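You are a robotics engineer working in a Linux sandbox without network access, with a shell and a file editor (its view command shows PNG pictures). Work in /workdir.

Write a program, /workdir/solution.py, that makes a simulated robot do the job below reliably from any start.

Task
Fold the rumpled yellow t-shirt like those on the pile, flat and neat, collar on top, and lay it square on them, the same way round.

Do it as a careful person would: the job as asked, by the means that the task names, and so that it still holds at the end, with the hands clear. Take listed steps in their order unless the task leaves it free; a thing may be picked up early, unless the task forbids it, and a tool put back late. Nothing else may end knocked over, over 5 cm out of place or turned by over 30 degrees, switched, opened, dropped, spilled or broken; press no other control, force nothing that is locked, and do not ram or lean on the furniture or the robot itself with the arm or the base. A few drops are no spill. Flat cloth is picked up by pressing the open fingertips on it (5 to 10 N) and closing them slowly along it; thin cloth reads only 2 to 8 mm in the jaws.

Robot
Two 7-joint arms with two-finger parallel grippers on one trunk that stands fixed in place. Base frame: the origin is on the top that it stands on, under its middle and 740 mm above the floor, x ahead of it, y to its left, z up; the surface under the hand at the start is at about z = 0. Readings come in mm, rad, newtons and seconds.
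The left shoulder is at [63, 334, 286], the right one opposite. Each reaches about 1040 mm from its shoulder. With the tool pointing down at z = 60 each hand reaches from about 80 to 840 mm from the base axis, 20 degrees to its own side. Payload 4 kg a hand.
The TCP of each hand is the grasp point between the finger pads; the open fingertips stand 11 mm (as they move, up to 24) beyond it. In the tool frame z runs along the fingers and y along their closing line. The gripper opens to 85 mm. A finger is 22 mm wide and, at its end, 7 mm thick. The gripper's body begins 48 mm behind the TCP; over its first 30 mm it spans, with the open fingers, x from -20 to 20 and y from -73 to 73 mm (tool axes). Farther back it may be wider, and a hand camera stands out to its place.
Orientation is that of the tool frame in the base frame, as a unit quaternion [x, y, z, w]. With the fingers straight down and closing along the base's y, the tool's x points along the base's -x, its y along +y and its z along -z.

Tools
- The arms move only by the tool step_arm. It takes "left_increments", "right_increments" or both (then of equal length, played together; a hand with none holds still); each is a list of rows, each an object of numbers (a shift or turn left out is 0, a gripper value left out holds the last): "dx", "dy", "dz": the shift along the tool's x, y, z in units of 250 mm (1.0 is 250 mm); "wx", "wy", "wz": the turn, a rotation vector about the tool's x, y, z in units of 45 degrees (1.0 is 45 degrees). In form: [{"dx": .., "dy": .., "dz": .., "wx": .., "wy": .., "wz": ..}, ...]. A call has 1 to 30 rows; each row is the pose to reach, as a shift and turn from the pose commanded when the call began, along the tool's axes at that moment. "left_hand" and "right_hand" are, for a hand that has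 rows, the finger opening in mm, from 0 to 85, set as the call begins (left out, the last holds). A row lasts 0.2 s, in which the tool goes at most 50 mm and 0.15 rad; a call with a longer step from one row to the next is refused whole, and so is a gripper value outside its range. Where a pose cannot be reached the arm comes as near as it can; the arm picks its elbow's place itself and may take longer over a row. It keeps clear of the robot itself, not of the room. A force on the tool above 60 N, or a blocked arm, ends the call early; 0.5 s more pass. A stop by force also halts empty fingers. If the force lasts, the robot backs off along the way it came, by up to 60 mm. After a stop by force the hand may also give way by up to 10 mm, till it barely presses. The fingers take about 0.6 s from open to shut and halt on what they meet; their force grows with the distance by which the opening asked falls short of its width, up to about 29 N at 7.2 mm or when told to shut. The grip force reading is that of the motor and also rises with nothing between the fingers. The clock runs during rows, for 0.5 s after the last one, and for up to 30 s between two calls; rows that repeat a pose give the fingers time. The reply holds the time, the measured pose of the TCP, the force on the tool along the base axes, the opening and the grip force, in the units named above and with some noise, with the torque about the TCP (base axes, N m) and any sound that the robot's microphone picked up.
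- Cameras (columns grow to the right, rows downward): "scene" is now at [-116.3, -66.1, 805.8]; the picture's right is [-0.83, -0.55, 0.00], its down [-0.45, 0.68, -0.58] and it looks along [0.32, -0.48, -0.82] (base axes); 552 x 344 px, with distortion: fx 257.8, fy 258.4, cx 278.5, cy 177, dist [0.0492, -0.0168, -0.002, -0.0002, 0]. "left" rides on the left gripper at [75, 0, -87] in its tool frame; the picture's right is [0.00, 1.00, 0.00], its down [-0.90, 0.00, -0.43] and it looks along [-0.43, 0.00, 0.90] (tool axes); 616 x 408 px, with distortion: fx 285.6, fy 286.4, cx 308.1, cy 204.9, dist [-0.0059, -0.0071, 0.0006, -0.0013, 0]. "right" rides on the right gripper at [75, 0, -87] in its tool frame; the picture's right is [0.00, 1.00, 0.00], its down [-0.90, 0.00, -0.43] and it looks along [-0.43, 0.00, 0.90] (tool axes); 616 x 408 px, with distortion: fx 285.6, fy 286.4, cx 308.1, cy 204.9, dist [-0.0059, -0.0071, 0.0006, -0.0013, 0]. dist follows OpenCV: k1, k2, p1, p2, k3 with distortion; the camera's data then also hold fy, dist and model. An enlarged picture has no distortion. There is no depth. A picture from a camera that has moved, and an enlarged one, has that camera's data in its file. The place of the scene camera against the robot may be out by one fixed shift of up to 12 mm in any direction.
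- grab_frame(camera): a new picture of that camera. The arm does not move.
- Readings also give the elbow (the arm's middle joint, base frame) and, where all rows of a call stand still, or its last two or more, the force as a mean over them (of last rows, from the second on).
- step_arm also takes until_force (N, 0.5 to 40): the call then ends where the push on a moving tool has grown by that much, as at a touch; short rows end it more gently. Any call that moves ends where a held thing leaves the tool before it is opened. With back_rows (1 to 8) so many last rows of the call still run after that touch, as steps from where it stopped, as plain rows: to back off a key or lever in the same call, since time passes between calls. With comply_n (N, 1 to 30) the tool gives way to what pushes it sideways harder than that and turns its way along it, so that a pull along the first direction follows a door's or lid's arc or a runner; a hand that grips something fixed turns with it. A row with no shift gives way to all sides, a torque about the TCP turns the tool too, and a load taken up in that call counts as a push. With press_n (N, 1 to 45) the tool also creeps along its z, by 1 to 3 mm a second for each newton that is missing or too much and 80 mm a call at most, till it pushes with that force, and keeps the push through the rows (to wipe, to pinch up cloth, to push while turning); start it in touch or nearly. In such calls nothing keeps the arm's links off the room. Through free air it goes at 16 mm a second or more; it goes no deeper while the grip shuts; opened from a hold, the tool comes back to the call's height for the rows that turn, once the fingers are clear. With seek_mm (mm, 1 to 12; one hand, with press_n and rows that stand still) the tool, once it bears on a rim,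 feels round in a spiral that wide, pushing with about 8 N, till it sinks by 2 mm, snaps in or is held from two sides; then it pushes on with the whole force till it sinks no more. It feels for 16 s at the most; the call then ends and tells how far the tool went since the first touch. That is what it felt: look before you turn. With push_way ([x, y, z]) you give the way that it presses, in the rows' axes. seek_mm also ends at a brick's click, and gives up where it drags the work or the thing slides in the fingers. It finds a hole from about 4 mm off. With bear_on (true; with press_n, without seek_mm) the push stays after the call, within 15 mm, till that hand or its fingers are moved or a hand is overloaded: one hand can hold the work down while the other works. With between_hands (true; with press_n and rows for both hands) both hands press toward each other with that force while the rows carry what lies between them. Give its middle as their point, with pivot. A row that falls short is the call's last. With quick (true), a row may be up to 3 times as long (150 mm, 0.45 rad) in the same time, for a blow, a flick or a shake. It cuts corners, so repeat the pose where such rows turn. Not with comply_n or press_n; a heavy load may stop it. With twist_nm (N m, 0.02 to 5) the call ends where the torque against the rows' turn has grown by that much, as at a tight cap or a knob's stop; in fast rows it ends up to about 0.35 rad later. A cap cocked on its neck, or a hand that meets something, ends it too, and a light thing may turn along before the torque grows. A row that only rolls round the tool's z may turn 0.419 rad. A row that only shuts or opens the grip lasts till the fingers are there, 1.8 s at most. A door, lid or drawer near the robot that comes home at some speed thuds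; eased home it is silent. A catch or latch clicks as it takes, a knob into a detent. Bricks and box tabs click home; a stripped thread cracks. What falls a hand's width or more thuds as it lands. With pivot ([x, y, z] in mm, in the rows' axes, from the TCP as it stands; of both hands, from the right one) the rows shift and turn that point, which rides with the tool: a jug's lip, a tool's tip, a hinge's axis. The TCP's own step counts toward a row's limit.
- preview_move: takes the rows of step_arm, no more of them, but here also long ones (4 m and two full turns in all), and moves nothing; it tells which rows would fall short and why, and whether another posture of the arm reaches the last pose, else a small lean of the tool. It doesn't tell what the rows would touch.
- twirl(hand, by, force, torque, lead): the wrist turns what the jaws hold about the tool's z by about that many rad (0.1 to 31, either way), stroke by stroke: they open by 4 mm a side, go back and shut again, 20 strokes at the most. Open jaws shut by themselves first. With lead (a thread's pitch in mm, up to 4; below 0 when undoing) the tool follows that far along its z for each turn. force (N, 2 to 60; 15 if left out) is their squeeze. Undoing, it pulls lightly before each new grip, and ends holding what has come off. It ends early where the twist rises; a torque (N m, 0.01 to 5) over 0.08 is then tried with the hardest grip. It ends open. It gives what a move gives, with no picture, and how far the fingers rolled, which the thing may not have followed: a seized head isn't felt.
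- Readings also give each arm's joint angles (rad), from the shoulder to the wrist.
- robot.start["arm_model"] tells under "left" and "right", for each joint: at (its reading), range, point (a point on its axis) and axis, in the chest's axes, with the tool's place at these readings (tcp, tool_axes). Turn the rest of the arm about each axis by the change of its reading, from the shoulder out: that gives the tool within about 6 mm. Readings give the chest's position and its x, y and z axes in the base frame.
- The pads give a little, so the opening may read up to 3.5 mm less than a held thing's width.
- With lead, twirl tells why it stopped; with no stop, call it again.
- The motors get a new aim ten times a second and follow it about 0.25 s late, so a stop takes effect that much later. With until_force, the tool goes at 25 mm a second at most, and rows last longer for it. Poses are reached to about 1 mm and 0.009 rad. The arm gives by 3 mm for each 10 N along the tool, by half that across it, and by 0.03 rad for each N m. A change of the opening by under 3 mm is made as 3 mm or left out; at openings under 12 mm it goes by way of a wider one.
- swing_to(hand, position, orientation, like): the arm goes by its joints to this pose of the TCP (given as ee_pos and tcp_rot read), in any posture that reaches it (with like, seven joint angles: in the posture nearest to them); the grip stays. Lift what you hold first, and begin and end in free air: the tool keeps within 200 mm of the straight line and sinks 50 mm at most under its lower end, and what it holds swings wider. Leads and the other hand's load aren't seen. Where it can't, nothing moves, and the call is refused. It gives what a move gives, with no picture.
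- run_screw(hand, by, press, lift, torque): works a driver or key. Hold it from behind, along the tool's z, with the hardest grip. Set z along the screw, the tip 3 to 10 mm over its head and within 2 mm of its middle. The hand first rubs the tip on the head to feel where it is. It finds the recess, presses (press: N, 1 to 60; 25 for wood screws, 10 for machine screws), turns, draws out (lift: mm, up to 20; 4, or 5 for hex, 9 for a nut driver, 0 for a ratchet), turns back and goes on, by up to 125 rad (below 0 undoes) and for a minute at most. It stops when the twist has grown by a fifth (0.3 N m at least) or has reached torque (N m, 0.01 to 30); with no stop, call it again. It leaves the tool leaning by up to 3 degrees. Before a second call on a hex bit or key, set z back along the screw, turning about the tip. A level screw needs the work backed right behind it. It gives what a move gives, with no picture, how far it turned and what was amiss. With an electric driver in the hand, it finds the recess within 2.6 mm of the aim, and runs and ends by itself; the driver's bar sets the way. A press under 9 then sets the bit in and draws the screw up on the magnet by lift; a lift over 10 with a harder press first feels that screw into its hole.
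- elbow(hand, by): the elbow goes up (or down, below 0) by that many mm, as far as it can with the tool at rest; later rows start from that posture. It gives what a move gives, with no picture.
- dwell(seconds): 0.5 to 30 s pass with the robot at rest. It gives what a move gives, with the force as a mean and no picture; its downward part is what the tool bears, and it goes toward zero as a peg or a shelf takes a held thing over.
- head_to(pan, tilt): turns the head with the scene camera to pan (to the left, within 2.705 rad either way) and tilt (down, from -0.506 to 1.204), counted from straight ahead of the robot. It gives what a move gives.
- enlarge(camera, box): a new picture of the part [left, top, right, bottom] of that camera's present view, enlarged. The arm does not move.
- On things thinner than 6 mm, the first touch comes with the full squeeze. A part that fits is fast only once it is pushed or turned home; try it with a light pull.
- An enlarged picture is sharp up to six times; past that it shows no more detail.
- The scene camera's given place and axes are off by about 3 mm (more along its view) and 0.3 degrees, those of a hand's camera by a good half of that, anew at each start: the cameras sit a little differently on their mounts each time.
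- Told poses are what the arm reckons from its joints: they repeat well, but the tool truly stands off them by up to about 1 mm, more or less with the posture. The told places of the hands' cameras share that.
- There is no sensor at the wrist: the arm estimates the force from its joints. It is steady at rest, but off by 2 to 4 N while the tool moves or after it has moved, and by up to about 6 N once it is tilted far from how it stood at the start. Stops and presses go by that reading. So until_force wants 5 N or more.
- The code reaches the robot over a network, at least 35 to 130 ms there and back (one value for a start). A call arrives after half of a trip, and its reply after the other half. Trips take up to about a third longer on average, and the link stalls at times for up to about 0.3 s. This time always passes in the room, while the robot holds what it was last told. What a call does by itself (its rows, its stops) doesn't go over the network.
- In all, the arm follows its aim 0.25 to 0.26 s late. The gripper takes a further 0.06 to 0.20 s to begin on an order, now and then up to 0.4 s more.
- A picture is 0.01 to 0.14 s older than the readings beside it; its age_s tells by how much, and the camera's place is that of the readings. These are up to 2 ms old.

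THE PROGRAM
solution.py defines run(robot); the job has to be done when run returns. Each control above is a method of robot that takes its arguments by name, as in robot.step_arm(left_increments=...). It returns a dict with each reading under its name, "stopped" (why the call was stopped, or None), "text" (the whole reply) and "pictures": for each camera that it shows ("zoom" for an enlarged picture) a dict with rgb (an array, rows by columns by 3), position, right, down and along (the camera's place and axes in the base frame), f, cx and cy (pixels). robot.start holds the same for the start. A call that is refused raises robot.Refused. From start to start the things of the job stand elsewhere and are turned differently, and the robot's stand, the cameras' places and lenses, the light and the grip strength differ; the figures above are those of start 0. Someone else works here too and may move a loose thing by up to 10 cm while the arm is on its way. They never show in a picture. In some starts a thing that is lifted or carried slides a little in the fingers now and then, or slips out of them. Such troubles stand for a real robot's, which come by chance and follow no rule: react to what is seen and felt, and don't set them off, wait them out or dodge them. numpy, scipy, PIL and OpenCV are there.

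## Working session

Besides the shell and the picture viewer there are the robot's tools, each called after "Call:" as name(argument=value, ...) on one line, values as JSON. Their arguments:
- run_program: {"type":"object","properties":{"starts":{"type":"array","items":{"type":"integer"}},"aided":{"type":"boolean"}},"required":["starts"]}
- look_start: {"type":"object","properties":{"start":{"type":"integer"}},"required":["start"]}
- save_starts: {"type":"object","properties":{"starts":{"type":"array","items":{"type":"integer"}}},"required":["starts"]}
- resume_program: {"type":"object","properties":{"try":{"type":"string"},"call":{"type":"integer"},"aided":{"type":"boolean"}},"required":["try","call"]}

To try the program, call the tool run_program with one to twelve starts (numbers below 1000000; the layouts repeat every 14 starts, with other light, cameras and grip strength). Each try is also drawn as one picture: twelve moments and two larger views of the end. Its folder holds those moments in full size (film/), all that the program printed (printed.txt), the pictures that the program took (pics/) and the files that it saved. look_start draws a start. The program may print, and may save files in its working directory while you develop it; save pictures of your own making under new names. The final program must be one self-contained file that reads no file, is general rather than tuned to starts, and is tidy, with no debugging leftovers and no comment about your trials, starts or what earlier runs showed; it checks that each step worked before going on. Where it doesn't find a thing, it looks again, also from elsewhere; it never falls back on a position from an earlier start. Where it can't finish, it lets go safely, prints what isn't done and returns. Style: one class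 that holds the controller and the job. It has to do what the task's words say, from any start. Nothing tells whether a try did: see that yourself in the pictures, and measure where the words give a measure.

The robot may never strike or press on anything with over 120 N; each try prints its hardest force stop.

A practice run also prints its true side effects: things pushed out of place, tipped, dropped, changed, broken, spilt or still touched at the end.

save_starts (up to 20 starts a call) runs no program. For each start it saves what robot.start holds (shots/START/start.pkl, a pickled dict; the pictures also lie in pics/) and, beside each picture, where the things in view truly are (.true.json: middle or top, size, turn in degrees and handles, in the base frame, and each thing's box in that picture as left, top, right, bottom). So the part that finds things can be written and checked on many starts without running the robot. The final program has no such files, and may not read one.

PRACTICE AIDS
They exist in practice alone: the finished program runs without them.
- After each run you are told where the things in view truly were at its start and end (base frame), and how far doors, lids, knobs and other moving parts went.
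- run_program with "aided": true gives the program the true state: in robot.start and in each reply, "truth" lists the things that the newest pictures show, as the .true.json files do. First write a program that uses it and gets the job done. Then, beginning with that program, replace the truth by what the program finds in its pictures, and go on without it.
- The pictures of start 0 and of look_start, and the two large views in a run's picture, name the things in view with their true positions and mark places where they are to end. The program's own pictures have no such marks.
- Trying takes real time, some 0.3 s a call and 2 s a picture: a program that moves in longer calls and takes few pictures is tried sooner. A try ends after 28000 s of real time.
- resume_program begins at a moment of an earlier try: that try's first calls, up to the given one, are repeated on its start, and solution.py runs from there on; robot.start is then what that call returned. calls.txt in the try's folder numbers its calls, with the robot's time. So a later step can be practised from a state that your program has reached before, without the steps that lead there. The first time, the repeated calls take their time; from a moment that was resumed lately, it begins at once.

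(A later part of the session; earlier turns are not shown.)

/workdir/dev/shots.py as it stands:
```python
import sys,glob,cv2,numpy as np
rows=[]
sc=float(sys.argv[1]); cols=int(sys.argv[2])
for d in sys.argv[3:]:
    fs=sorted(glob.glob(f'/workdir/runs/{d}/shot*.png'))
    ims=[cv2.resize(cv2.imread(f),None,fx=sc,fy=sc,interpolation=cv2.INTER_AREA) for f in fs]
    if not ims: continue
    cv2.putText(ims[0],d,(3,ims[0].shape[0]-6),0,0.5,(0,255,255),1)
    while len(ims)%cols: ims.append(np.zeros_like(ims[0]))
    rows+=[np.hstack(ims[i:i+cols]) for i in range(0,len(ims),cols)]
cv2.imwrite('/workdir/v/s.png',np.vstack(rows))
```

View /workdir/v/s.png

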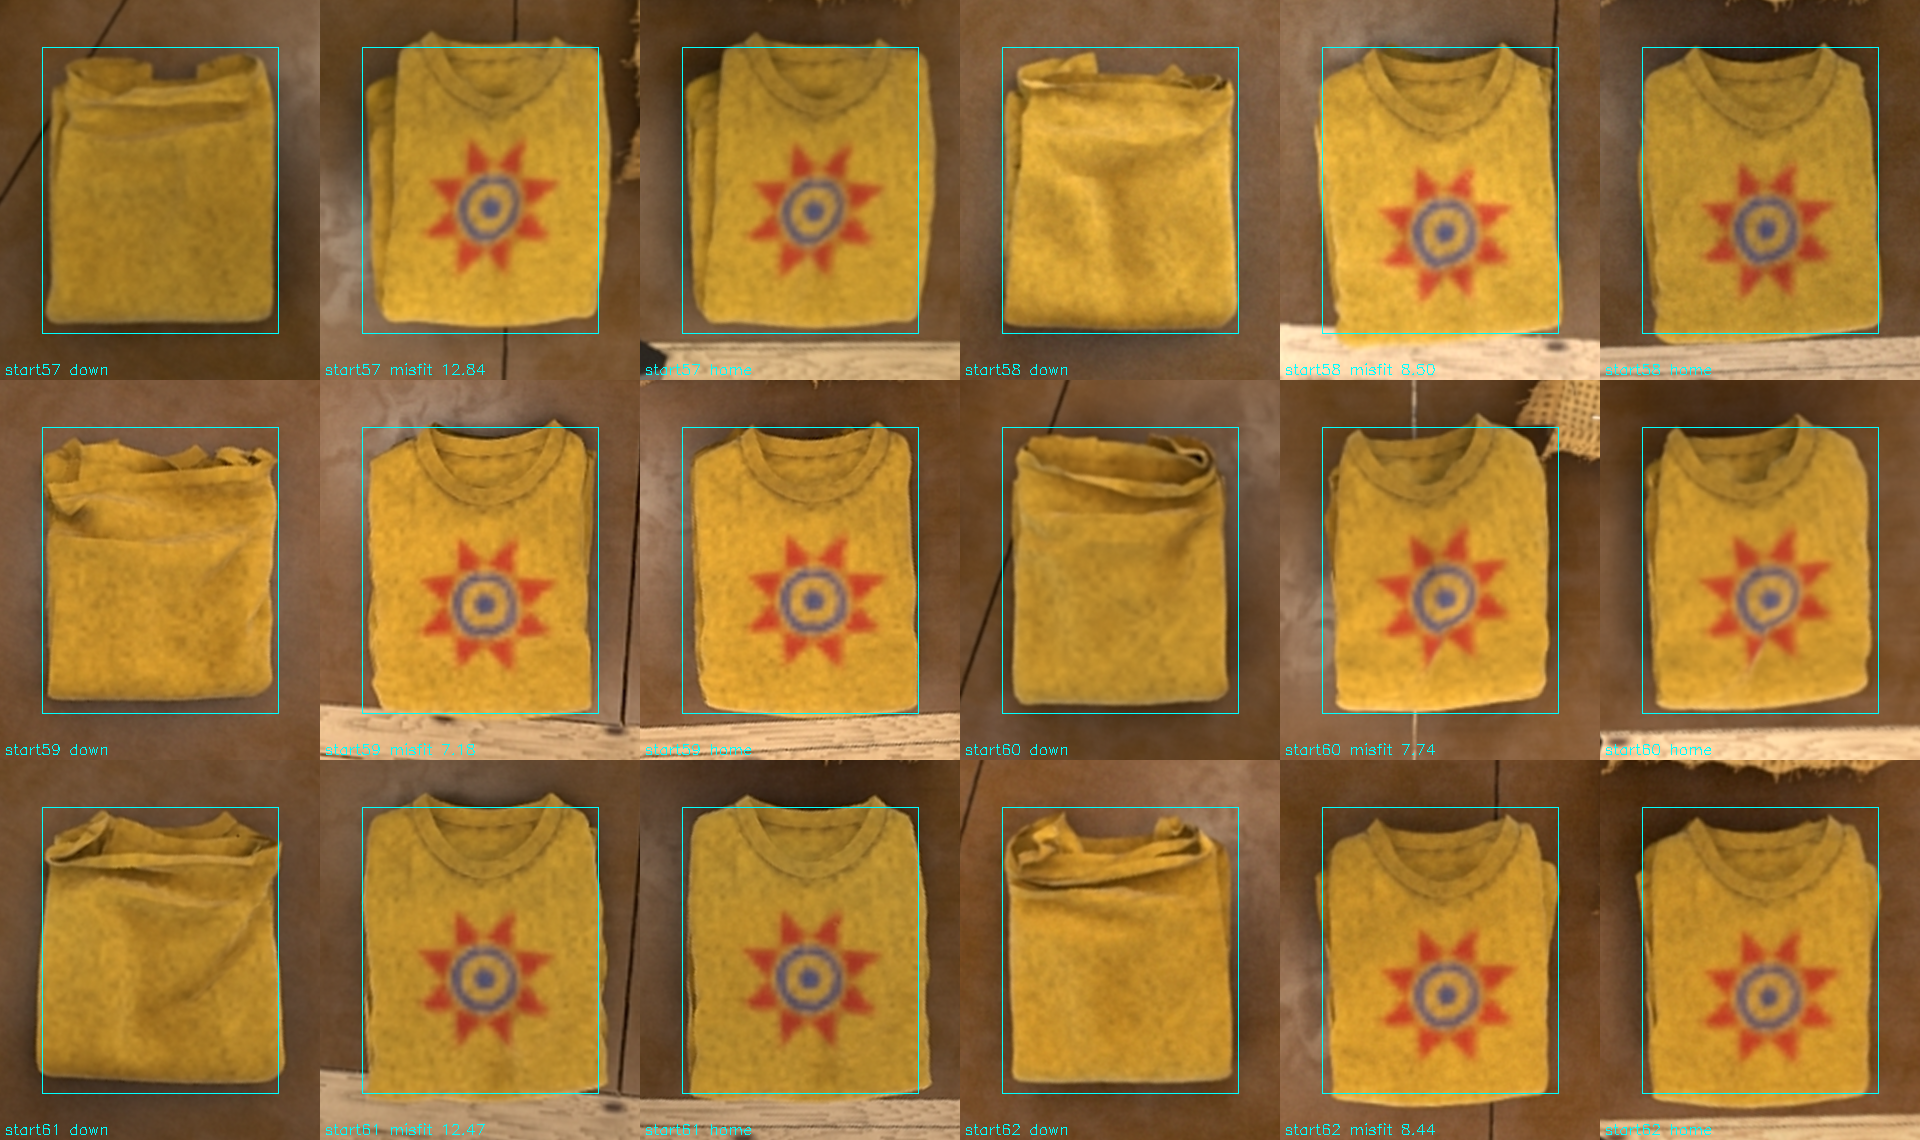

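```bash
cd /workdir; export OMP_NUM_THREADS=1; rm -f v/s.png; python3 dev/stackv.py 6 039_start63 039_start64 039_start66 039_start67; grep -n -E "slide|push|TRUTH pile.*31.0|return_pile|attempt|turn_over|clear_pile" runs/039_start66/log.txt | cut -c1-160 | awk 'NR>0' | uniq -f1 | tail -60
```

```text
17:    TRUTH pile [682.0, -485.0, 31.0] 1.0
29:[36s 34r] > attempt ()
357:    TRUTH pile [682.0, -485.0, 31.0] 1.0
364:[508s 1831r] > slide ([ 423.86 -491.97    1.6 ], arr(max 1))
365:[508s 1831r] > push ([ 423.86 -491.97    1.6 ])
381:    TRUTH pile [419.0, -500.0, 31.0] 5.0
386:[550s 1866r] > slide ([ 418.06 -312.07    1.6 ], arr(max 1))
387:[550s 1866r] > push ([ 418.06 -312.07    1.6 ])
403:    TRUTH pile [412.0, -312.0, 31.0] 1.0
408:[579s 1893r] > turn_over ({area=36764.00 box=((316.88, -47.07), (187.03, 216.08), 29.98) middle=[315. -40.] squareness=0.91 ink=0.00}, [316.88 -47.07  -1.05
479:    TRUTH pile [413.0, -312.0, 31.0] 1.0
483:  TROUBLE in attempt the print of the shirt does not lie like those on the pile
487:[705s 2467r] > return_pile ()
488:[705s 2467r] > slide ([ 423.86 -491.97    1.6 ])
489:[705s 2467r] > push ([ 423.86 -491.97    1.6 ])
506:    TRUTH pile [428.0, -499.0, 31.0] 3.0
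511:[738s 2541r] > slide ([ 683.73 -483.59    1.6 ])
512:[738s 2541r] > push ([ 683.73 -483.59    1.6 ])
528:    TRUTH pile [684.0, -498.0, 31.0] -1.0
533:[766s 2609r] > attempt ()
536:[766s 2624r] > clear_pile ()
886:    TRUTH pile [684.0, -498.0, 31.0] -1.0
893:[1254s 4079r] > slide ([ 426.   -496.      1.57], arr(max 1))
894:[1254s 4079r] > push ([ 426.   -496.      1.57])
910:    TRUTH pile [424.0, -503.0, 31.0] 2.0
915:[1294s 4122r] > slide ([ 426.   -286.      1.57], arr(max 1))
916:[1294s 4122r] > push ([ 426.   -286.      1.57])
932:    TRUTH pile [422.0, -286.0, 31.0] -1.0
937:[1320s 4160r] > turn_over ({area=35668.00 box=((311.46, -38.69), (183.61, 208.01), 33.69) middle=[308. -34.] squareness=0.93 ink=0.00}, [311.46 -38.69  -0.9
1008:    TRUTH pile [422.0, -286.0, 31.0] -1.0
1012:[1440s 4773r] > return_pile ()
1013:[1440s 4773r] > slide ([ 426.   -496.      1.57])
1014:[1440s 4773r] > push ([ 426.   -496.      1.57])
1030:    TRUTH pile [427.0, -503.0, 31.0] 0.0
1035:[1466s 4859r] > slide ([ 686.   -496.      1.57])
1036:[1466s 4859r] > push ([ 686.   -496.      1.57])
1052:    TRUTH pile [685.0, -504.0, 31.0] -3.0
```

View /workdir/v/s.png

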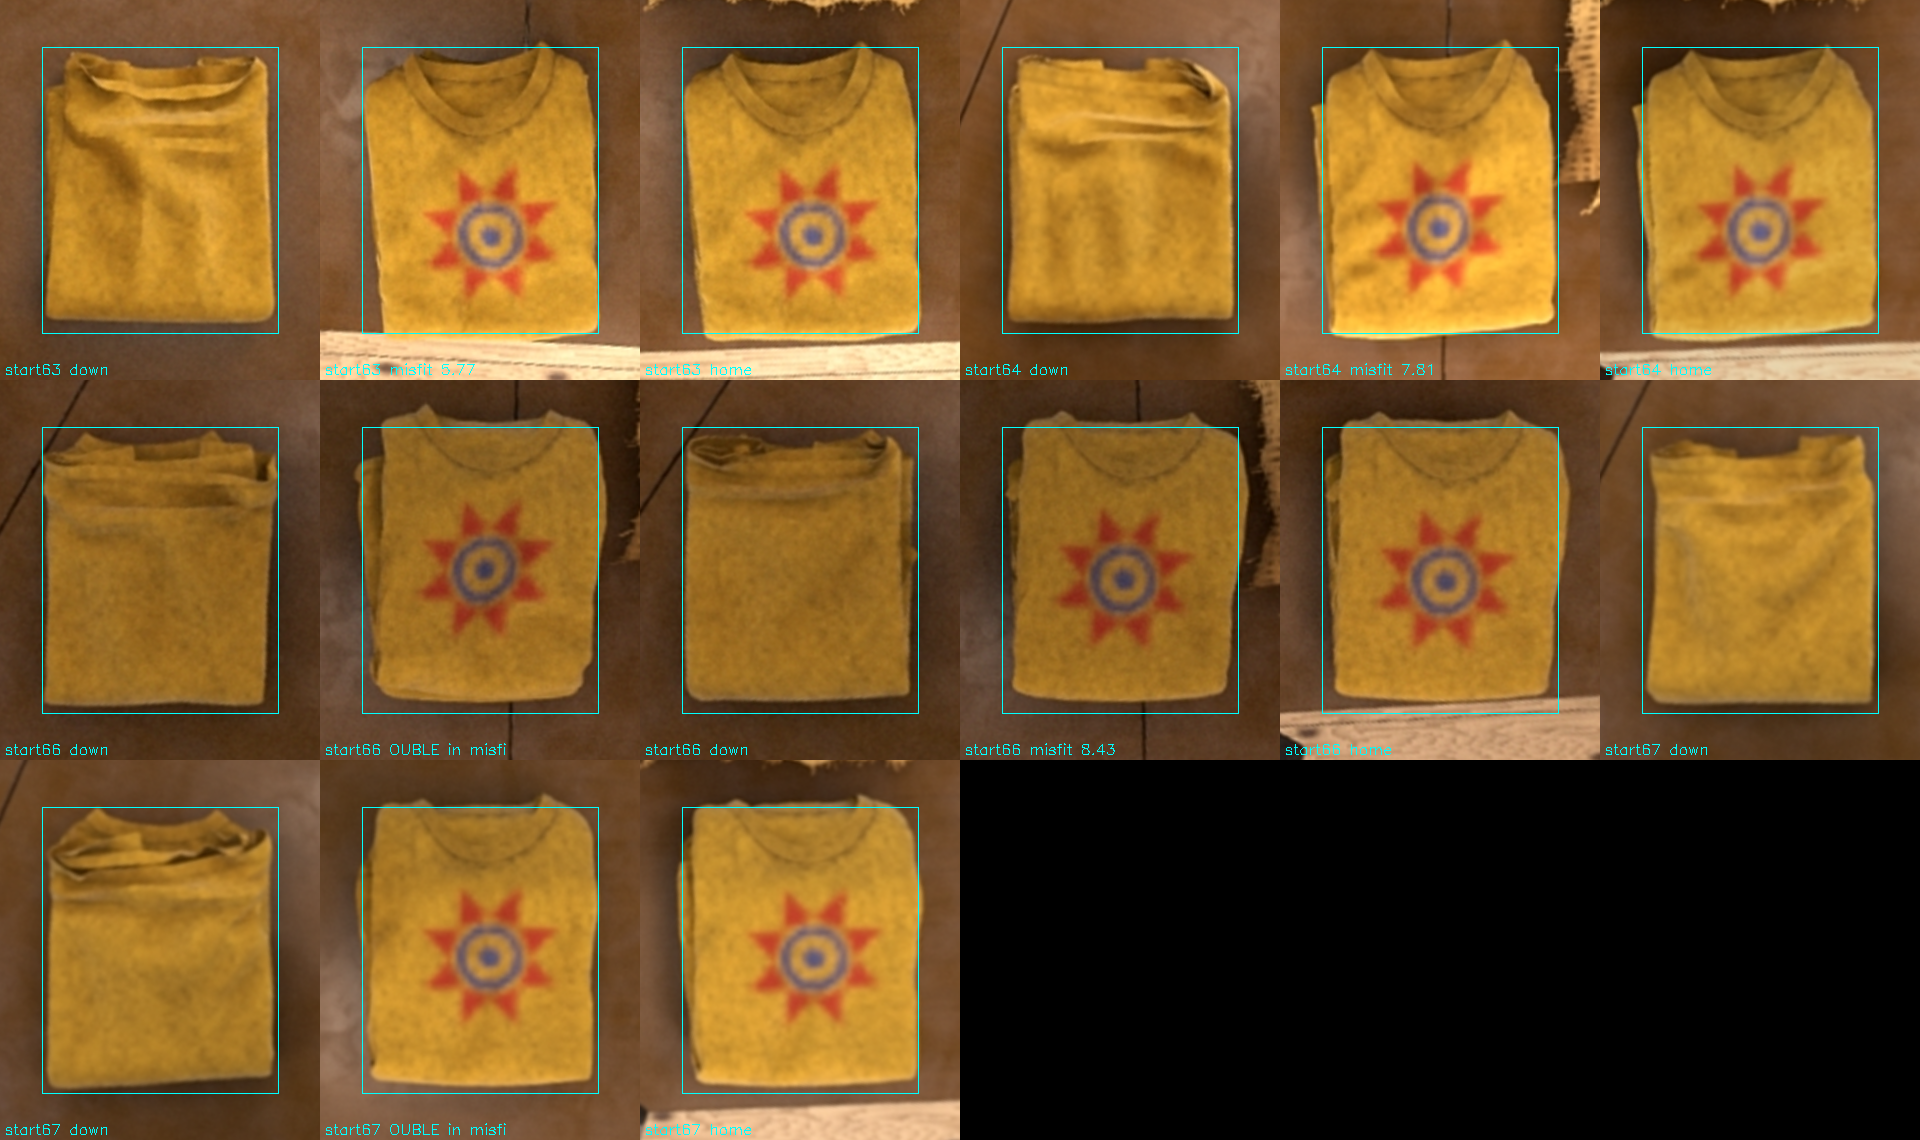

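```bash
cd /workdir; for r in 57 58 59 60 61 62 63 64 66 67; do echo == $r; awk '/> turn_over/{p=1} /> pat/{p=0} p' runs/039_start$r/log.txt | grep -E "step" | sed -E 's/ j=\[[^]]*\]//g' | tail -7 | head -5 | cut -c1-220; done
```

```text
== 57
  #385 [944.5] step 2 {'press_n': 7, 'left_hand': 0.0, 'right_hand': 0.0} |l [354, 70, 32] F=[0.9, -1.8, 7.9] w=7.5 g=25.5 |r [225, -12, 30] F=[-0.7, -3.1, 7.8] w=6.1 g=42.2 
  #386 [948.5] step 16 {} |l [481, -132, 283] F=[-0.4, 0.3, 0.6] w=6.4 g=20.7 |r [327, -141, 284] F=[2.5, -1.8, -0.7] w=5.5 g=42.0 
  #387 [950.6] step 8 {} |l [480, -132, 282] F=[0.7, -0.6, 0.4] w=6.4 g=21.3 |r [327, -141, 284] F=[2.3, -1.3, -0.8] w=5.5 g=41.5 
  #388 [956.2] step 21 {} |l [493, -354, 103] F=[-0.4, -0.6, -0.7] w=6.4 g=20.6 |r [346, -363, 106] F=[0.6, -0.5, 1.4] w=5.5 g=41.8 
  #389 [957.4] step 2 {'left_hand': 26.0, 'right_hand': 26.0} |l [493, -355, 103] F=[-0.2, -0.7, -0.5] w=26.4 g=0.1 |r [346, -364, 105] F=[-0.1, -1.3, 1.6] w=25.5 g=0.1 
== 58
  #216 [537.4] step 2 {'press_n': 7, 'left_hand': 0.0, 'right_hand': 0.0} |l [350, 189, 30] F=[0.8, 0.1, 8.0] w=7.5 g=16.1 |r [428, 55, 28] F=[-1.3, 1.0, 7.3] w=8.1 g=20.0 
  #217 [542.2] step 17 {} |l [504, 424, 284] F=[0.3, 0.5, -0.6] w=7.3 g=14.9 |r [514, 265, 281] F=[-0.7, 0.0, 1.2] w=7.3 g=18.3 
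  #218 [544.4] step 8 {} |l [504, 424, 284] F=[0.3, 0.5, -0.5] w=7.3 g=14.2 |r [514, 264, 281] F=[-0.6, 0.2, 1.4] w=7.3 g=18.6 
  #219 [549.9] step 21 {} |l [726, 436, 104] F=[-0.4, 0.9, -2.0] w=7.3 g=14.4 |r [737, 274, 101] F=[-1.4, 0.6, 0.2] w=7.3 g=18.3 
  #220 [552.0] step 2 {'left_hand': 26.0, 'right_hand': 26.0} |l [726, 437, 104] F=[0.1, 1.2, -2.0] w=26.0 g=0.1 |r [737, 274, 101] F=[-1.3, 1.0, -0.7] w=26.5 g=0.1 
== 59
  #366 [914.1] step 3 {} |l [348, 200, 35] F=[0.9, 0.1, 1.5] w=7.1 g=24.5 |r [419, 69, 28] F=[0.8, -0.7, 0.5] w=8.8 g=6.9 
  #367 [918.0] step 16 {} |l [505, 384, 285] F=[0.8, -0.5, 1.7] w=6.9 g=25.1 |r [509, 231, 283] F=[0.7, 1.3, -1.9] w=8.0 g=5.6 
  #368 [920.2] step 8 {} |l [505, 384, 285] F=[0.9, -0.2, 1.2] w=6.9 g=25.2 |r [510, 230, 282] F=[-0.4, 1.7, -2.3] w=8.0 g=6.1 
  #369 [925.0] step 21 {} |l [727, 391, 105] F=[-0.2, 0.8, 1.0] w=6.9 g=24.9 |r [733, 235, 104] F=[-2.1, 0.2, -0.8] w=8.0 g=5.7 
  #370 [926.4] step 2 {'left_hand': 26.0, 'right_hand': 26.0} |l [727, 392, 104] F=[-0.4, 1.8, 1.8] w=26.0 g=0.1 |r [733, 234, 103] F=[-1.8, -1.1, -2.9] w=26.0 g=0.0 
== 60
  #558 [1428.9] step 2 {'press_n': 7, 'left_hand': 0.0, 'right_hand': 0.0} |l [300, 32, 29] F=[-2.5, -3.2, 9.2] w=7.9 g=19.7 |r [163, -16, 32] F=[1.9, -0.1, 8.2] w=8.8 g=19.4 
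  #559 [1433.0] step 16 {} |l [443, -170, 280] F=[-2.0, -2.1, 1.9] w=6.8 g=19.5 |r [297, -173, 283] F=[1.4, 1.5, 1.3] w=7.9 g=18.9 
  #560 [1435.1] step 8 {} |l [442, -170, 279] F=[-2.2, -2.4, 1.8] w=6.8 g=19.8 |r [296, -173, 283] F=[1.5, 1.6, 1.1] w=7.9 g=18.8 
  #561 [1440.0] step 21 {} |l [443, -392, 100] F=[-2.1, 1.0, 0.7] w=6.8 g=20.0 |r [305, -396, 102] F=[-1.0, 1.0, 0.4] w=7.9 g=18.6 
  #562 [1441.4] step 2 {'left_hand': 26.0, 'right_hand': 26.0} |l [443, -392, 99] F=[-1.9, 0.8, 0.7] w=25.6 g=0.1 |r [305, -396, 102] F=[-1.2, 0.7, 0.1] w=25.9 g=0.1 
== 61
  #182 [456.8] step 16 {} |l [515, 393, 282] F=[1.1, -2.1, 0.1] w=6.7 g=27.1 |r [525, 223, 278] F=[-1.6, -0.6, -0.7] w=8.0 g=14.0 
  #183 [459.0] step 8 {} |l [515, 393, 282] F=[1.1, -2.2, 0.1] w=6.7 g=27.4 |r [525, 223, 278] F=[-1.5, -0.6, -0.5] w=8.0 g=14.0 
  #184 [464.1] step 21 {} |l [738, 405, 100] F=[0.3, -2.2, 0.8] w=6.4 g=26.9 |r [747, 232, 98] F=[-1.6, 1.7, -0.6] w=8.0 g=13.8 
  #186 [465.9] step 1 {} |l [739, 404, 106] F=[0.1, -1.5, -0.6] w=6.4 g=27.0 |r [750, 232, 106] F=[-1.9, 0.9, 0.1] w=8.0 g=13.8 
  #187 [467.1] step 2 {'left_hand': 26.0, 'right_hand': 26.0} |l [739, 404, 106] F=[0.3, -1.7, 0.0] w=25.6 g=0.0 |r [750, 233, 106] F=[-1.1, 0.0, 1.0] w=25.9 g=0.2 
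== 62
  #236 [574.4] step 2 {'press_n': 7, 'left_hand': 0.0, 'right_hand': 0.0} |l [344, 0, 30] F=[-0.9, 0.2, 9.0] w=7.9 g=36.7 |r [197, -40, 30] F=[1.8, 2.0, 10.0] w=7.9 g=26.3 
  #237 [578.6] step 14 {} |l [462, -167, 279] F=[-1.7, 0.0, 0.9] w=7.6 g=35.4 |r [311, -172, 280] F=[3.0, 4.4, 1.3] w=7.2 g=23.9 
  #238 [580.8] step 8 {} |l [462, -167, 279] F=[-1.6, 0.0, 0.9] w=7.6 g=35.4 |r [311, -172, 280] F=[3.1, 4.4, 1.5] w=7.2 g=24.1 
  #239 [585.7] step 21 {} |l [465, -388, 99] F=[-0.2, -0.1, 2.0] w=7.6 g=34.9 |r [321, -394, 100] F=[2.4, 3.1, 1.2] w=7.2 g=23.6 
  #240 [587.0] step 2 {'left_hand': 26.0, 'right_hand': 26.0} |l [465, -388, 99] F=[-0.1, -0.2, 1.8] w=25.6 g=0.1 |r [320, -394, 100] F=[1.9, 2.2, 0.7] w=26.5 g=0.1 
== 63
  #194 [489.3] step 2 {'press_n': 7, 'left_hand': 0.0, 'right_hand': 0.0} |l [343, 205, 30] F=[1.1, -1.2, 8.4] w=8.0 g=19.7 |r [426, 81, 28] F=[0.8, -1.3, 6.3] w=7.2 g=21.5 
  #195 [493.8] step 18 {} |l [456, 481, 282] F=[-0.4, 0.0, -2.3] w=7.7 g=17.2 |r [464, 323, 284] F=[-0.4, 2.8, 1.4] w=6.4 g=22.4 
  #196 [495.9] step 8 {} |l [456, 481, 283] F=[-0.1, -0.1, -2.1] w=7.7 g=17.9 |r [464, 323, 284] F=[-0.4, 2.7, 1.5] w=6.4 g=22.0 
  #197 [500.9] step 21 {} |l [677, 493, 101] F=[0.2, -1.1, -0.8] w=7.7 g=18.5 |r [688, 334, 105] F=[1.0, 2.6, 0.9] w=6.4 g=21.8 
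  #198 [503.0] step 2 {'left_hand': 26.0, 'right_hand': 26.0} |l [677, 494, 101] F=[-0.2, 0.6, -0.6] w=26.4 g=0.0 |r [687, 333, 105] F=[0.4, 0.4, 0.5] w=26.4 g=0.0 
== 64
  #222 [569.8] step 2 {'press_n': 7, 'left_hand': 0.0, 'right_hand': 0.0} |l [340, 12, 31] F=[0.7, -1.4, 9.1] w=6.4 g=37.8 |r [199, -48, 30] F=[1.7, -0.3, 7.2] w=6.4 g=35.2 
  #223 [574.6] step 16 {} |l [500, -132, 282] F=[-0.8, 0.3, -0.9] w=6.4 g=36.7 |r [350, -138, 284] F=[1.1, 0.8, 0.2] w=6.4 g=34.0 
  #224 [576.8] step 8 {} |l [500, -132, 282] F=[-0.9, 0.1, -0.9] w=6.4 g=37.2 |r [350, -138, 284] F=[1.1, 0.9, 0.3] w=6.4 g=34.4 
  #225 [581.6] step 21 {} |l [506, -355, 101] F=[-1.2, -0.6, -1.1] w=6.4 g=37.0 |r [360, -362, 105] F=[-0.3, 0.4, 1.4] w=6.4 g=34.4 
  #226 [583.0] step 2 {'left_hand': 26.0, 'right_hand': 26.0} |l [506, -354, 101] F=[-1.8, 0.0, -1.2] w=26.4 g=0.0 |r [360, -362, 106] F=[0.0, 0.8, 0.5] w=26.4 g=0.0 
== 66
  #549 [1336.9] step 2 {'press_n': 7, 'left_hand': 0.0, 'right_hand': 0.0} |l [330, 77, 29] F=[2.0, -1.3, 7.5] w=7.2 g=30.4 |r [202, -10, 30] F=[0.6, -1.0, 8.8] w=7.6 g=21.0 
  #550 [1341.6] step 18 {} |l [498, -106, 280] F=[-0.3, 1.0, -2.1] w=6.4 g=27.7 |r [344, -104, 283] F=[0.8, -0.4, -1.7] w=6.8 g=19.8 
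  #551 [1343.8] step 8 {} |l [498, -106, 280] F=[0.0, 0.5, -2.7] w=6.4 g=28.0 |r [344, -104, 284] F=[0.9, -0.6, -1.6] w=6.8 g=20.0 
  #552 [1348.7] step 21 {} |l [498, -329, 100] F=[1.6, -0.5, -1.4] w=6.4 g=27.7 |r [345, -328, 105] F=[0.5, -0.4, -1.0] w=6.8 g=19.7 
  #553 [1349.9] step 2 {'left_hand': 26.0, 'right_hand': 26.0} |l [498, -328, 100] F=[0.5, -0.1, -3.7] w=26.4 g=0.1 |r [345, -328, 105] F=[-0.1, -0.7, -1.3] w=25.6 g=0.0 
== 67
  #487 [1170.4] step 2 {'press_n': 7, 'left_hand': 0.0, 'right_hand': 0.0} |l [413, 39, 29] F=[-1.4, 1.5, 6.7] w=8.0 g=15.0 |r [273, -30, 31] F=[1.2, 0.8, 6.7] w=7.6 g=18.6 
  #488 [1174.4] step 16 {} |l [459, -167, 279] F=[-1.5, 4.1, 0.9] w=7.6 g=15.0 |r [306, -170, 280] F=[0.1, 1.5, 0.8] w=7.2 g=17.0 
  #489 [1176.5] step 8 {} |l [459, -167, 280] F=[-1.0, 3.4, 1.0] w=7.6 g=14.4 |r [306, -170, 280] F=[0.0, 1.5, 1.0] w=7.2 g=17.4 
  #490 [1181.7] step 21 {} |l [463, -389, 100] F=[-0.8, 2.6, 0.9] w=7.6 g=14.5 |r [317, -393, 101] F=[-0.3, 1.3, 0.4] w=6.8 g=17.0 
  #491 [1183.0] step 2 {'left_hand': 26.0, 'right_hand': 26.0} |l [463, -389, 100] F=[-0.4, 2.4, 2.1] w=26.4 g=0.1 |r [317, -393, 101] F=[-0.5, 1.1, 0.3] w=26.0 g=0.2 
```

```bash
cd /workdir; grep -h -B1 "robot's body" runs/03[0-9]_*/log.txt | grep -v "^--" | paste - - | grep -v "row 1:" | sed -E 's/F=\[[^]]*\]//g; s/w=[0-9.]+ g=[0-9.]+//g; s/out of reach, approached as far as the arm can//' | cut -c1-260 | head -60; grep -c "robot's body" runs/03[5-9]*/log.txt | grep -v ":0"
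```

```text
  #174 [471.6] step 30 {} |l [16, -157, 447]   j=[1.6, 0.1, -0.4, 1.4, 0.6, 1.3, -1.9] |r [242, -305, 447]   j=[1.1, -0.4, 0.5, 1.7, 0.2, 1.8, 1.6] 	    NOTE ["left hand : row 13 (row 13: the arm would meet the robot's body; short by 17.0 mm and 0.087 rad)"]
  #168 [417.4] step 3 {} |l [77, 29, 70]   j=[1.5, 0.8, 0.1, 1.7, -0.1, 1.2, 0.0] |r [234, -180, 54]   j=[0.3, 0.5, -0.3, 2.4, -0.1, 0.3, -0.9] 	    NOTE ["left hand : row 2 (row 2: the arm would meet the robot's body; short by 13.0 mm and 0.0 rad)"]
  #181 [441.6] step 5 {'quick': True, 'left_hand': 32.0, 'right_hand': 32.0} |l [75, 32, 115]   j=[1.6, 0.7, 0.2, 1.7, -0.2, 1.4, 0.1] |r [230, -179, 108]   j=[0.3, 0.3, -0.2, 2.4, -0.2, 0.6, -0.8] 	    NOTE ["left hand : row 5 (row 5: the arm would meet the r
  #182 [442.7] step 3 {} |l [75, 31, 78]   j=[1.6, 0.8, 0.2, 1.7, -0.2, 1.3, 0.1] |r [230, -179, 55]   j=[0.3, 0.5, -0.2, 2.4, -0.2, 0.4, -0.8] 	    NOTE ["left hand : row 2 (row 2: the arm would meet the robot's body; short by 16.0 mm and 0.0 rad)"]
  #94 [240.4] step 30 {} |l [125, 348, 306]   j=[-0.3, -0.3, -0.6, 2.2, 0.1, 1.6, 1.8] |r [368, 234, 295]   j=[1.0, 0.6, -0.1, 1.0, 0.0, 1.2, 1.7] 	    NOTE ["left hand : row 28 (row 28: the arm would meet the robot's body; short by 16.0 mm and 0.07 rad)"]
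  #100 [247.2] step 7 {} |l [136, 355, 217]   j=[-0.2, 0.4, -0.2, 2.2, 0.1, 1.4, 2.0] |r [358, 209, 162]   j=[1.0, 0.6, -0.1, 1.6, 0.0, 0.6, 1.7] 	    NOTE ["left hand : row 6 (row 6: the arm would meet the robot's body; short by 47.0 mm and 0.017 rad)"]
  #265 [665.9] step 30 {} |l [133, 341, 296]   j=[0.1, -0.0, 0.1, 2.1, 0.0, 1.7, 2.1] |r [358, 217, 284]   j=[0.8, 0.5, -0.2, 1.5, -0.2, 0.7, 1.8] 	    NOTE ["left hand : row 30 (row 30: the arm would meet the robot's body; short by 12.0 mm and 0.052 rad)"]
  #271 [671.5] step 4 {} |l [138, 342, 218]   j=[0.3, 0.4, 0.4, 2.2, -0.0, 1.4, 2.3] |r [350, 202, 196]   j=[0.8, 0.6, -0.3, 1.6, -0.2, 0.6, 1.9] 	    NOTE ["left hand : row 2 (row 2: the arm would meet the robot's body; short by 5.0 mm and 0.017 rad)"]
  #277 [678.7] step 2 {'left_hand': 40.0, 'right_hand': 40.0} |l [138, 342, 218]   j=[0.3, 0.4, 0.4, 2.2, -0.0, 1.4, 2.3] |r [350, 201, 159]   j=[0.8, 0.6, -0.3, 1.6, -0.2, 0.6, 1.9] 	  #278 [679.5] step 19 {} |l [138, 342, 223]   j=[0.3, 0.4, 0.4, 2.2, -0.0, 
  #281 [682.4] dwel  {'seconds': 0.5} 	  #282 [683.1] step 19 {} |l [137, 342, 224]   j=[0.2, 0.3, 0.4, 2.2, -0.0, 1.5, 2.3] |r [350, 201, 166]   j=[0.8, 0.6, -0.3, 1.6, -0.2, 0.6, 1.9] STOPPED stopped in row 2 (left hand): the arm was blocked (arm near the ro
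    NOTE ["left hand : row 27 (row 27: the arm would meet the robot's body; short by 9.0 mm and 0.052 rad)"]	  #95 [236.0] step 18 {} |l [112, 377, 328]   j=[-0.4, -0.2, -0.1, 2.1, 0.1, 1.8, 2.0] |r [358, 253, 320]   j=[1.0, 0.7, -0.0, 0.9, -0.2, 1.3, 1.7] 
    NOTE ["left hand : row 3 (row 3: the arm would meet the robot's body; short by 36.0 mm and 0.052 rad)"]	  #101 [242.4] step 3 {} |l [115, 381, 241]   j=[-0.5, 0.1, -0.2, 2.2, 0.1, 1.5, 2.0] |r [358, 252, 202]   j=[1.0, 0.7, -0.0, 1.2, -0.2, 1.0, 1.8] 
    NOTE ["left hand : row 19 (row 19: the arm would meet the robot's body; short by 23.0 mm and 0.087 rad)"]	  #205 [465.6] step 10 {} |l [116, 278, 218]   j=[0.2, 0.1, -0.0, 2.3, -0.1, 1.3, 0.4] |r [364, 261, 198]   j=[0.7, 0.6, -0.5, 1.7, -0.2, 0.1, -0.5] 
    NOTE ["left hand : row 19 (row 19: the arm would meet the robot's body; short by 16.0 mm and 0.07 rad)"]	  #325 [717.3] step 14 {} |l [111, 271, 212]   j=[0.7, 0.2, -0.2, 2.3, 0.0, 1.3, -1.4] |r [366, 273, 195]   j=[0.9, 0.9, -0.4, 0.9, 0.3, 1.3, 1.4] 
    NOTE ["left hand : row 20 (row 20: the arm would meet the robot's body; short by 16.0 mm and 0.07 rad)"]	  #464 [1047.3] step 14 {} |l [112, 272, 213]   j=[0.9, 0.2, 0.0, 2.3, 0.0, 1.3, -1.2] |r [367, 270, 195]   j=[1.1, 0.8, 0.2, 1.1, -0.4, 1.0, 1.7] 
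    NOTE ["left hand : row 19 (row 19: the arm would meet the robot's body; short by 19.0 mm and 0.07 rad)"]	  #564 [1295.7] step 14 {} |l [110, 270, 214]   j=[0.7, 0.2, -0.2, 2.3, 0.0, 1.3, -1.3] |r [368, 269, 196]   j=[0.9, 0.8, -0.3, 1.1, 0.1, 1.0, 1.4] 
  #575 [1306.3] step 20 {} |l [112, 270, 214]   j=[0.7, 0.2, -0.2, 2.3, 0.0, 1.3, -1.3] |r [366, 270, 135]   j=[0.9, 0.9, -0.3, 1.2, 0.1, 0.9, 1.4] STOPPED stopped in row 1 (left hand): the arm was blocked (arm near the robot's body); the commanded pose is now
  #676 [1565.1] step 30 {} |l [94, 259, 240]   j=[0.3, 0.0, -0.3, 2.3, -0.1, 1.4, -0.4] |r [357, 220, 228]   j=[0.5, 0.6, -0.8, 1.7, 0.6, 0.4, -1.6] 	    NOTE ["left hand : row 23 (row 23: the arm would meet the robot's body; short by 13.0 mm and 0.07 rad)"]
  #459 [1142.3] step 29 {} |l [351, -221, 236]   j=[0.6, 0.5, -0.5, 1.7, 0.2, 0.4, -1.3] |r [94, -259, 252]   j=[0.6, -0.0, -0.1, 2.3, -0.1, 1.5, -0.5] 	    NOTE ["right hand : row 21 (row 21: the arm would meet the robot's body; short by 19.0 mm and 0.087 rad
  #602 [1467.6] step 30 {} |l [362, -215, 243]   j=[0.6, 0.5, -0.6, 1.7, 0.2, 0.4, -1.3] |r [84, -255, 247]   j=[0.8, 0.0, -0.1, 2.3, -0.1, 1.5, -0.7] 	    NOTE ["right hand : row 24 (row 24: the arm would meet the robot's body; short by 13.0 mm and 0.035 rad)
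  #708 [1711.9] step 30 {} |l [368, -268, 204]   j=[1.0, 1.0, 0.1, 0.7, -0.3, 1.5, 1.6] |r [114, -275, 219]   j=[0.7, 0.2, -0.1, 2.3, 0.0, 1.4, -1.1] 	    NOTE ["right hand : row 19 (row 19: the arm would meet the robot's body; short by 17.0 mm and 0.07 rad)"]
runs/039_start60/log.txt:18
runs/039_start74/log.txt:40
runs/039_start88/log.txt:24
```

```bash
cd /workdir; export OMP_NUM_THREADS=1; rm -f v/s.png; python3 dev/shots.py 0.8 7 039_start88; grep -E "> (lay_down|finish_lay|lay_face_down|draw_out|fold|lift) |TROUBLE in (finish|pinch|fold_s|lift)|poses" runs/039_start88/log.txt | cut -c1-230 | head -120
```

```text
[57s 111r] > draw_out ((257.44, -371.44, 28, 2.36))
   poses {'right': array([ 261.39, -367.48,   28.  ,    3.93,   -0.2 ,   -0.2 ])}
[98s 343r] > lift ({cost=5.02}, 38, 6)
   poses {'left': array([289.46, 252.8 ,  28.  ,   2.97,  -0.14,   0.02]), 'right': array([ 307.74, -172.95,   28.  ,    3.23,   -0.07,   -0.01])}
[121s 468r] > lay_down (464.80, 330)
[121s 469r] > finish_lay ({cost=16.58}, [225.5 -16. ])
   poses {'left': array([368.  , 210.4 ,  32.  ,   2.92,   0.3 ,   0.3 ]), 'right': array([ 371.  , -245.4 ,   32.  ,    3.19,    0.15,   -0.15])}
[156s 558r] > lay_face_down (((129.91, 173.12, 28, 3.04), (99.99, -112.99, 28, 3.04)), True, False, False)
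[156s 558r] > lift ({cost=29.65}, 32, 0)
   poses {'left': array([129.33, 167.55,  28.  ,   1.47,   0.03,   0.28]), 'right': array([ 100.28, -110.21,   28.  ,    4.61,   -0.01,   -0.14])}
[181s 664r] > finish_lay ({cost=20.04}, [233.77  11.76])
   poses {'left': array([291.41, 255.53,  32.  ,   0.38,  -0.15,   0.  ]), 'right': array([ 28.99, 150.47,  32.  ,   3.52,  -0.15,   0.  ])}
[211s 759r] > lay_face_down (((295.08, 256.58, 28, 1.95), (31.30, 150.39, 28, 1.95)), True, True, False)
[211s 759r] > lift ({cost=59.06}, 32, 0)
   poses {'left': array([ 24.81, 147.77,  28.  ,   0.38,   0.32,   0.13]), 'right': array([295.08, 256.58,  28.  ,   6.67,   0.  ,  -0.  ])}
[243s 892r] > lay_down (276.42, 430, ((0.10, 1.67), (0.39, 1.96), (0.69, 2.26), (0.98, 2.55), (1.28, 2.85), (1.57, 3.14), (1.86, 3.44), (2.16, 3.73), (2.45, 4.02)), 0)
[243s 893r] > finish_lay ({cost=150.98}, [208.31 234.66])
  TROUBLE in finish_lay an arm was held up
[293s 1065r] > draw_out ((316.92, 202.35, 28, -1.83))
   poses {'left': array([316.92, 202.35,  28.  ,   2.88,   0.  ,   0.  ])}
[336s 1231r] > lift ({cost=5.18}, 38, 6)
   poses {'left': array([198.25, 189.23,  28.  ,   1.05,   0.21,   0.36]), 'right': array([ 307.05, -235.19,   28.  ,    3.05,   -0.07,    0.01])}
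[360s 1355r] > lay_down (523.41, 330)
[360s 1356r] > finish_lay ({cost=50.59}, [ 249.5 -136. ])
   poses {'left': array([395.  , 125.7 ,  32.  ,   0.81,   0.15,   0.  ]), 'right': array([ 395.  , -400.7 ,   32.  ,    2.83,    0.15,    0.15])}
[399s 1463r] > lift ({cost=6.21}, 38, 6)
   poses {'left': array([207.56, -68.9 ,  28.  ,   0.96,   0.  ,  -0.  ]), 'right': array([ 398.61, -394.52,   28.  ,    3.93,    0.2 ,    0.2 ])}
[429s 1617r] > lay_down (389.82, 420)
[429s 1617r] > finish_lay ({cost=13.28}, [185. -16.])
   poses {'left': array([371.  , 175.91,  32.  ,   0.42,   0.15,   0.15]), 'right': array([ 371.  , -207.91,   32.  ,    3.38,    0.15,   -0.15])}
[458s 1734r] > lift ({cost=4.17}, 38, 6)
   poses {'left': array([132.9 , 145.67,  28.  ,   1.31,   0.07,   0.27]), 'right': array([ 368.92, -203.65,   28.  ,    6.02,    0.  ,    0.  ])}
[491s 1896r] > lay_down (528.00, 330)
[491s 1896r] > finish_lay ({cost=115.72}, [ 249.5 -136. ])
   poses {'left': array([392.  , 125.  ,  32.  ,   0.72,   0.3 ,   0.15]), 'right': array([ 398.  , -400.  ,   32.  ,    5.44,    0.  ,    0.  ])}
[533s 2083r] > draw_out ((409.79, -367.45, 28, -0.87))
   poses {'right': array([ 407.64, -369.24,   28.  ,    0.7 ,    0.11,    0.09])}
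[580s 2200r] > lift ({cost=2.81}, 38, 6)
   poses {'left': array([305.55, 245.58,  28.  ,   2.36,  -0.05,   0.05]), 'right': array([ 291.74, -150.95,   28.  ,    3.23,   -0.07,   -0.01])}
[607s 2345r] > lay_down (466.10, 330)
[607s 2346r] > finish_lay ({cost=13.52}, [225.5 -16. ])
   poses {'left': array([368.  , 211.05,  32.  ,   2.39,   0.3 ,   0.3 ]), 'right': array([ 371.  , -246.05,   32.  ,    3.26,    0.15,   -0.15])}
[634s 2430r] > lift ({cost=19.01}, 38, 6)
   poses {'left': array([364.95, 215.19,  28.  ,   3.05,   0.07,  -0.01]), 'right': array([222.35, -20.92,  28.  ,   4.45,   0.  ,  -0.  ])}
[657s 2535r] > lay_down (354.86, 420)
[657s 2536r] > finish_lay ({cost=20.29}, [209. -16.])
   poses {'left': array([386.  , 149.43,  32.  ,   3.6 ,   0.6 ,   0.6 ]), 'right': array([ 395.  , -190.43,   32.  ,    4.99,    0.15,   -0.15])}
[683s 2608r] > lay_face_down (((316.30, -179.00, 28, -1.54), (61.44, -87.06, 28, -2.44)), False, True, False)
[683s 2608r] > lift ({cost=5.27}, 32, 0)
   poses {'left': array([ 63.25, -89.2 ,  28.  ,   2.27,  -0.09,   0.11]), 'right': array([ 316.3 , -179.  ,   28.  ,    3.17,    0.  ,    0.  ])}
[709s 2704r] > lay_down (262.94, 390, ((0.10, -1.47), (0.39, -1.18), (0.69, -0.88), (0.98, -0.59), (1.28, -0.29), (1.57, 0.00), (1.86, 0.29), (2.16, 0.59), (2.45, 0.88)), 1)
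[709s 2705r] > finish_lay ({cost=27.87}, [198.5 -16. ])
   poses {'left': array([374.  , 115.47,  32.  ,   1.05,   0.  ,   0.  ]), 'right': array([ 374.  , -147.47,   32.  ,    1.95,    0.  ,    0.  ])}
[736s 2837r] > lay_face_down (((47.29, 95.68, 28, 3.10), (38.86, -134.34, 28, 3.10)), True, False, True)
[736s 2837r] > lay_face_down (((376.33, 130.26, 28, 0.51), (363.71, -141.76, 28, -0.39)), False, False, True)
[736s 2837r] > lift ({cost=7.89}, 32, 10)
   poses {'left': array([374.96, 132.7 ,  28.  ,   2.08,   0.07,  -0.12]), 'right': array([ 363.71, -141.76,   28.  ,    4.32,    0.  ,    0.  ])}
[762s 3032r] > lay_down (282.52, 390, ((0.10, -1.47), (0.39, -1.18), (0.69, -0.88), (0.98, -0.59), (1.28, -0.29), (1.57, 0.00), (1.86, 0.29), (2.16, 0.59), (2.45, 0.88)), 1)
[762s 3033r] > finish_lay ({cost=6.83}, [ 182.04 -109.12])
   poses {'left': array([387.96, -24.81,  32.  ,   1.83,   0.15,   0.  ]), 'right': array([ 312.04, -295.19,   32.  ,    4.07,   -0.15,    0.  ])}
[788s 3113r] > lay_face_down (((71.58, 49.98, 28, 2.80), (-19.70, -210.05, 28, 2.80)), True, False, True)
[788s 3113r] > lift ({cost=58.87}, 32, 10)
   poses {'left': array([72.04, 51.3 , 28.  ,  4.11, -0.02, -0.07]), 'right': array([ -16.91, -202.12,   28.  ,    4.37,   -0.14,   -0.4 ])}
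[816s 3185r] > finish_lay ({cost=28.24}, [233.77  11.76])
   poses {'left': array([299.54, 256.99,  32.  ,   3.52,   0.  ,   0.15]), 'right': array([ 20.86, 146.02,  32.  ,   3.53,  -0.3 ,   0.  ])}
[843s 3288r] > fold ({cost=72.71}, 26, the side)
   poses {'left': array([281.22, 256.29,  28.  ,   2.03,  -0.06,   0.13]), 'right': array([415.43, -10.88,  28.  ,   5.17,   0.12,  -0.25])}
  TROUBLE in fold_sides a side fold did not hold
[906s 3394r] > draw_out ((102.35, -98.92, 28, 2.88))
   poses {'left': array([102.35, -98.92,  28.  ,   1.31,   0.  ,  -0.  ])}
[945s 3498r] > lift ({cost=3.11}, 38, 6)
   poses {'left': array([261.81, 158.62,  28.  ,   3.49,  -0.07,  -0.02]), 'right': array([ 328.82, -263.67,   28.  ,    3.49,   -0.07,   -0.02])}
[966s 3597r] > lay_down (451.40, 330)
[966s 3597r] > finish_lay ({cost=14.84}, [225.5 -16. ])
   poses {'left': array([365.  , 200.7 ,  32.  ,   3.33,   0.45,   0.45]), 'right': array([ 371.  , -238.7 ,   32.  ,    3.33,    0.15,   -0.15])}
[994s 3692r] > lift ({cost=8.27}, 38, 6)
   poses {'left': array([373.92, 209.05,  28.  ,   0.27,   0.07,   0.01]), 'right': array([137.46,  98.59,  28.  ,   3.93,   0.1 ,   0.1 ])}
[1023s 3771r] > lay_down (348.63, 420)
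[1023s 3772r] > finish_lay ({cost=16.20}, [209. -16.])
   poses {'left': array([389.  , 149.32,  32.  ,   1.32,   0.45,   0.45]), 'right': array([ 395.  , -187.32,   32.  ,    5.07,    0.15,   -0.15])}
[1046s 3849r] > lay_face_down (((418.36, 103.62, 28, 1.05), (213.25, 220.23, 28, 1.05)), True, False, True)
[1046s 3849r] > lift ({cost=124.49}, 32, 10)
   poses {'left': array([216.9 , 218.16,  28.  ,   2.62,  -0.18,   0.1 ]), 'right': array([415.92, 105.  ,  28.  ,   2.62,   0.12,  -0.07])}
[1078s 4028r] > lay_down (287.41, 430, ((-0.25, -1.82), (0.00, -1.57), (0.15, -1.42), (2.99, 1.42), (3.14, 1.57), (3.39, 1.82)), 0)
[1078s 4029r] > lay_down (287.41, 430)
[1078s 4030r] > finish_lay ({cost=35.19}, [165.14  70.82])
   poses {'left': array([310.53, 265.29,  32.  ,   1.87,  -0.15,   0.  ]), 'right': array([389.47,  -9.29,  32.  ,   1.87,   0.15,   0.  ])}
[1106s 4180r] > lay_face_down (((403.94, 1.12, 28, 0.32), (322.14, 252.10, 28, 0.32)), True, False, True)
[1106s 4180r] > lift ({cost=12.41}, 32, 10)
   poses {'left': array([322.58, 250.77,  28.  ,   5.03,  -0.02,   0.07]), 'right': array([402.21,   6.44,  28.  ,   5.03,   0.09,  -0.27])}
[1136s 4339r] > lay_down (272.10, 430, ((-0.25, -1.82), (0.00, -1.57), (0.15, -1.42), (2.99, 1.42), (3.14, 1.57), (3.39, 1.82)), 0)
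[1136s 4340r] > finish_lay ({cost=167.42}, [ 225.08 -280.67])
  TROUBLE in finish_lay an arm was held up
[1190s 4767r] > draw_out ((349.45, -277.79, 28, -0.70))
   poses {'right': array([ 349.45, -277.79,   28.  ,    4.01,    0.  ,    0.  ])}
[1226s 4984r] > lift ({cost=3.98}, 38, 6)
   poses {'left': array([291.74, 248.95,  28.  ,   3.05,  -0.07,   0.01]), 'right': array([ 323.08, -151.65,   28.  ,    3.4 ,    0.  ,    0.  ])}
[1248s 5080r] > lay_down (447.70, 330)
[1248s 5080r] > finish_lay ({cost=13.37}, [225.5 -16. ])
   poses {'left': array([368.  , 201.85,  32.  ,   2.97,   0.3 ,   0.3 ]), 'right': array([ 371.  , -236.85,   32.  ,    3.32,    0.15,   -0.15])}
[1281s 5177r] > lay_face_down (((311.10, -168.72, 28, -2.29), (205.00, 80.07, 28, -3.19)), False, False, False)
[1281s 5177r] > lift ({cost=6.09}, 32, 0)
   poses {'left': array([204.93,  78.67,  28.  ,   1.52,   0.  ,   0.07]), 'right': array([ 311.1 , -168.72,   28.  ,    2.42,    0.  ,    0.  ])}
[1300s 5233r] > lay_down (262.47, 390, ((-0.25, 1.32), (0.00, 1.57), (0.15, 1.72), (2.99, 4.56), (3.14, 4.71), (3.39, 4.96)), 1)
[1300s 5234r] > finish_lay ({cost=49.28}, [254.   39.5])
   poses {'left': array([ 122.76, -133.  ,   32.  ,    2.69,    0.  ,   -0.15]), 'right': array([ 379.24, -133.  ,   32.  ,    3.59,    0.3 ,   -0.15])}
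[1326s 5339r] > lay_face_down (((360.21, 228.76, 28, 1.64), (70.07, 209.68, 28, 1.64)), True, False, False)
[1326s 5340r] > lift ({cost=120.66}, 32, 0)
   poses {'left': array([ 84.04, 210.59,  28.  ,   3.21,  -0.7 ,  -0.05]), 'right': array([365.8 , 229.13,  28.  ,   3.21,  -0.28,  -0.02])}
  TROUBLE in lift an arm was held up
[1381s 5561r] > lay_face_down (((363.57, 230.80, 28, 1.34), (188.73, 270.99, 28, 1.34)), True, False, True)
[1381s 5561r] > lift ({cost=129.38}, 32, 10)
   poses {'left': array([195.55, 269.42,  28.  ,   2.92,  -0.34,   0.08]), 'right': array([367.66, 229.86,  28.  ,   2.92,  -0.2 ,   0.05])}
[1406s 5639r] > lay_down (307.00, 430, ((-0.25, -1.82), (0.00, -1.57), (0.15, -1.42), (2.99, 1.42), (3.14, 1.57), (3.39, 1.82)), 0)
[1406s 5640r] > lay_down (307.00, 430)
[1406s 5641r] > finish_lay ({cost=35.56}, [165.14  70.82])
   poses {'left': array([307.64, 274.64,  32.  ,   1.87,  -0.15,   0.  ]), 'right': array([392.36, -18.64,  32.  ,   1.87,   0.15,   0.  ])}
[1433s 5764r] > lay_face_down (((407.73, -3.67, 28, 0.35), (306.95, 273.93, 28, 0.35)), True, False, False)
[1433s 5764r] > lift ({cost=17.27}, 32, 0)
   poses {'left': array([307.43, 272.61,  28.  ,   5.06,  -0.02,   0.07]), 'right': array([405.34,   2.91,  28.  ,   5.06,   0.12,  -0.33])}
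```

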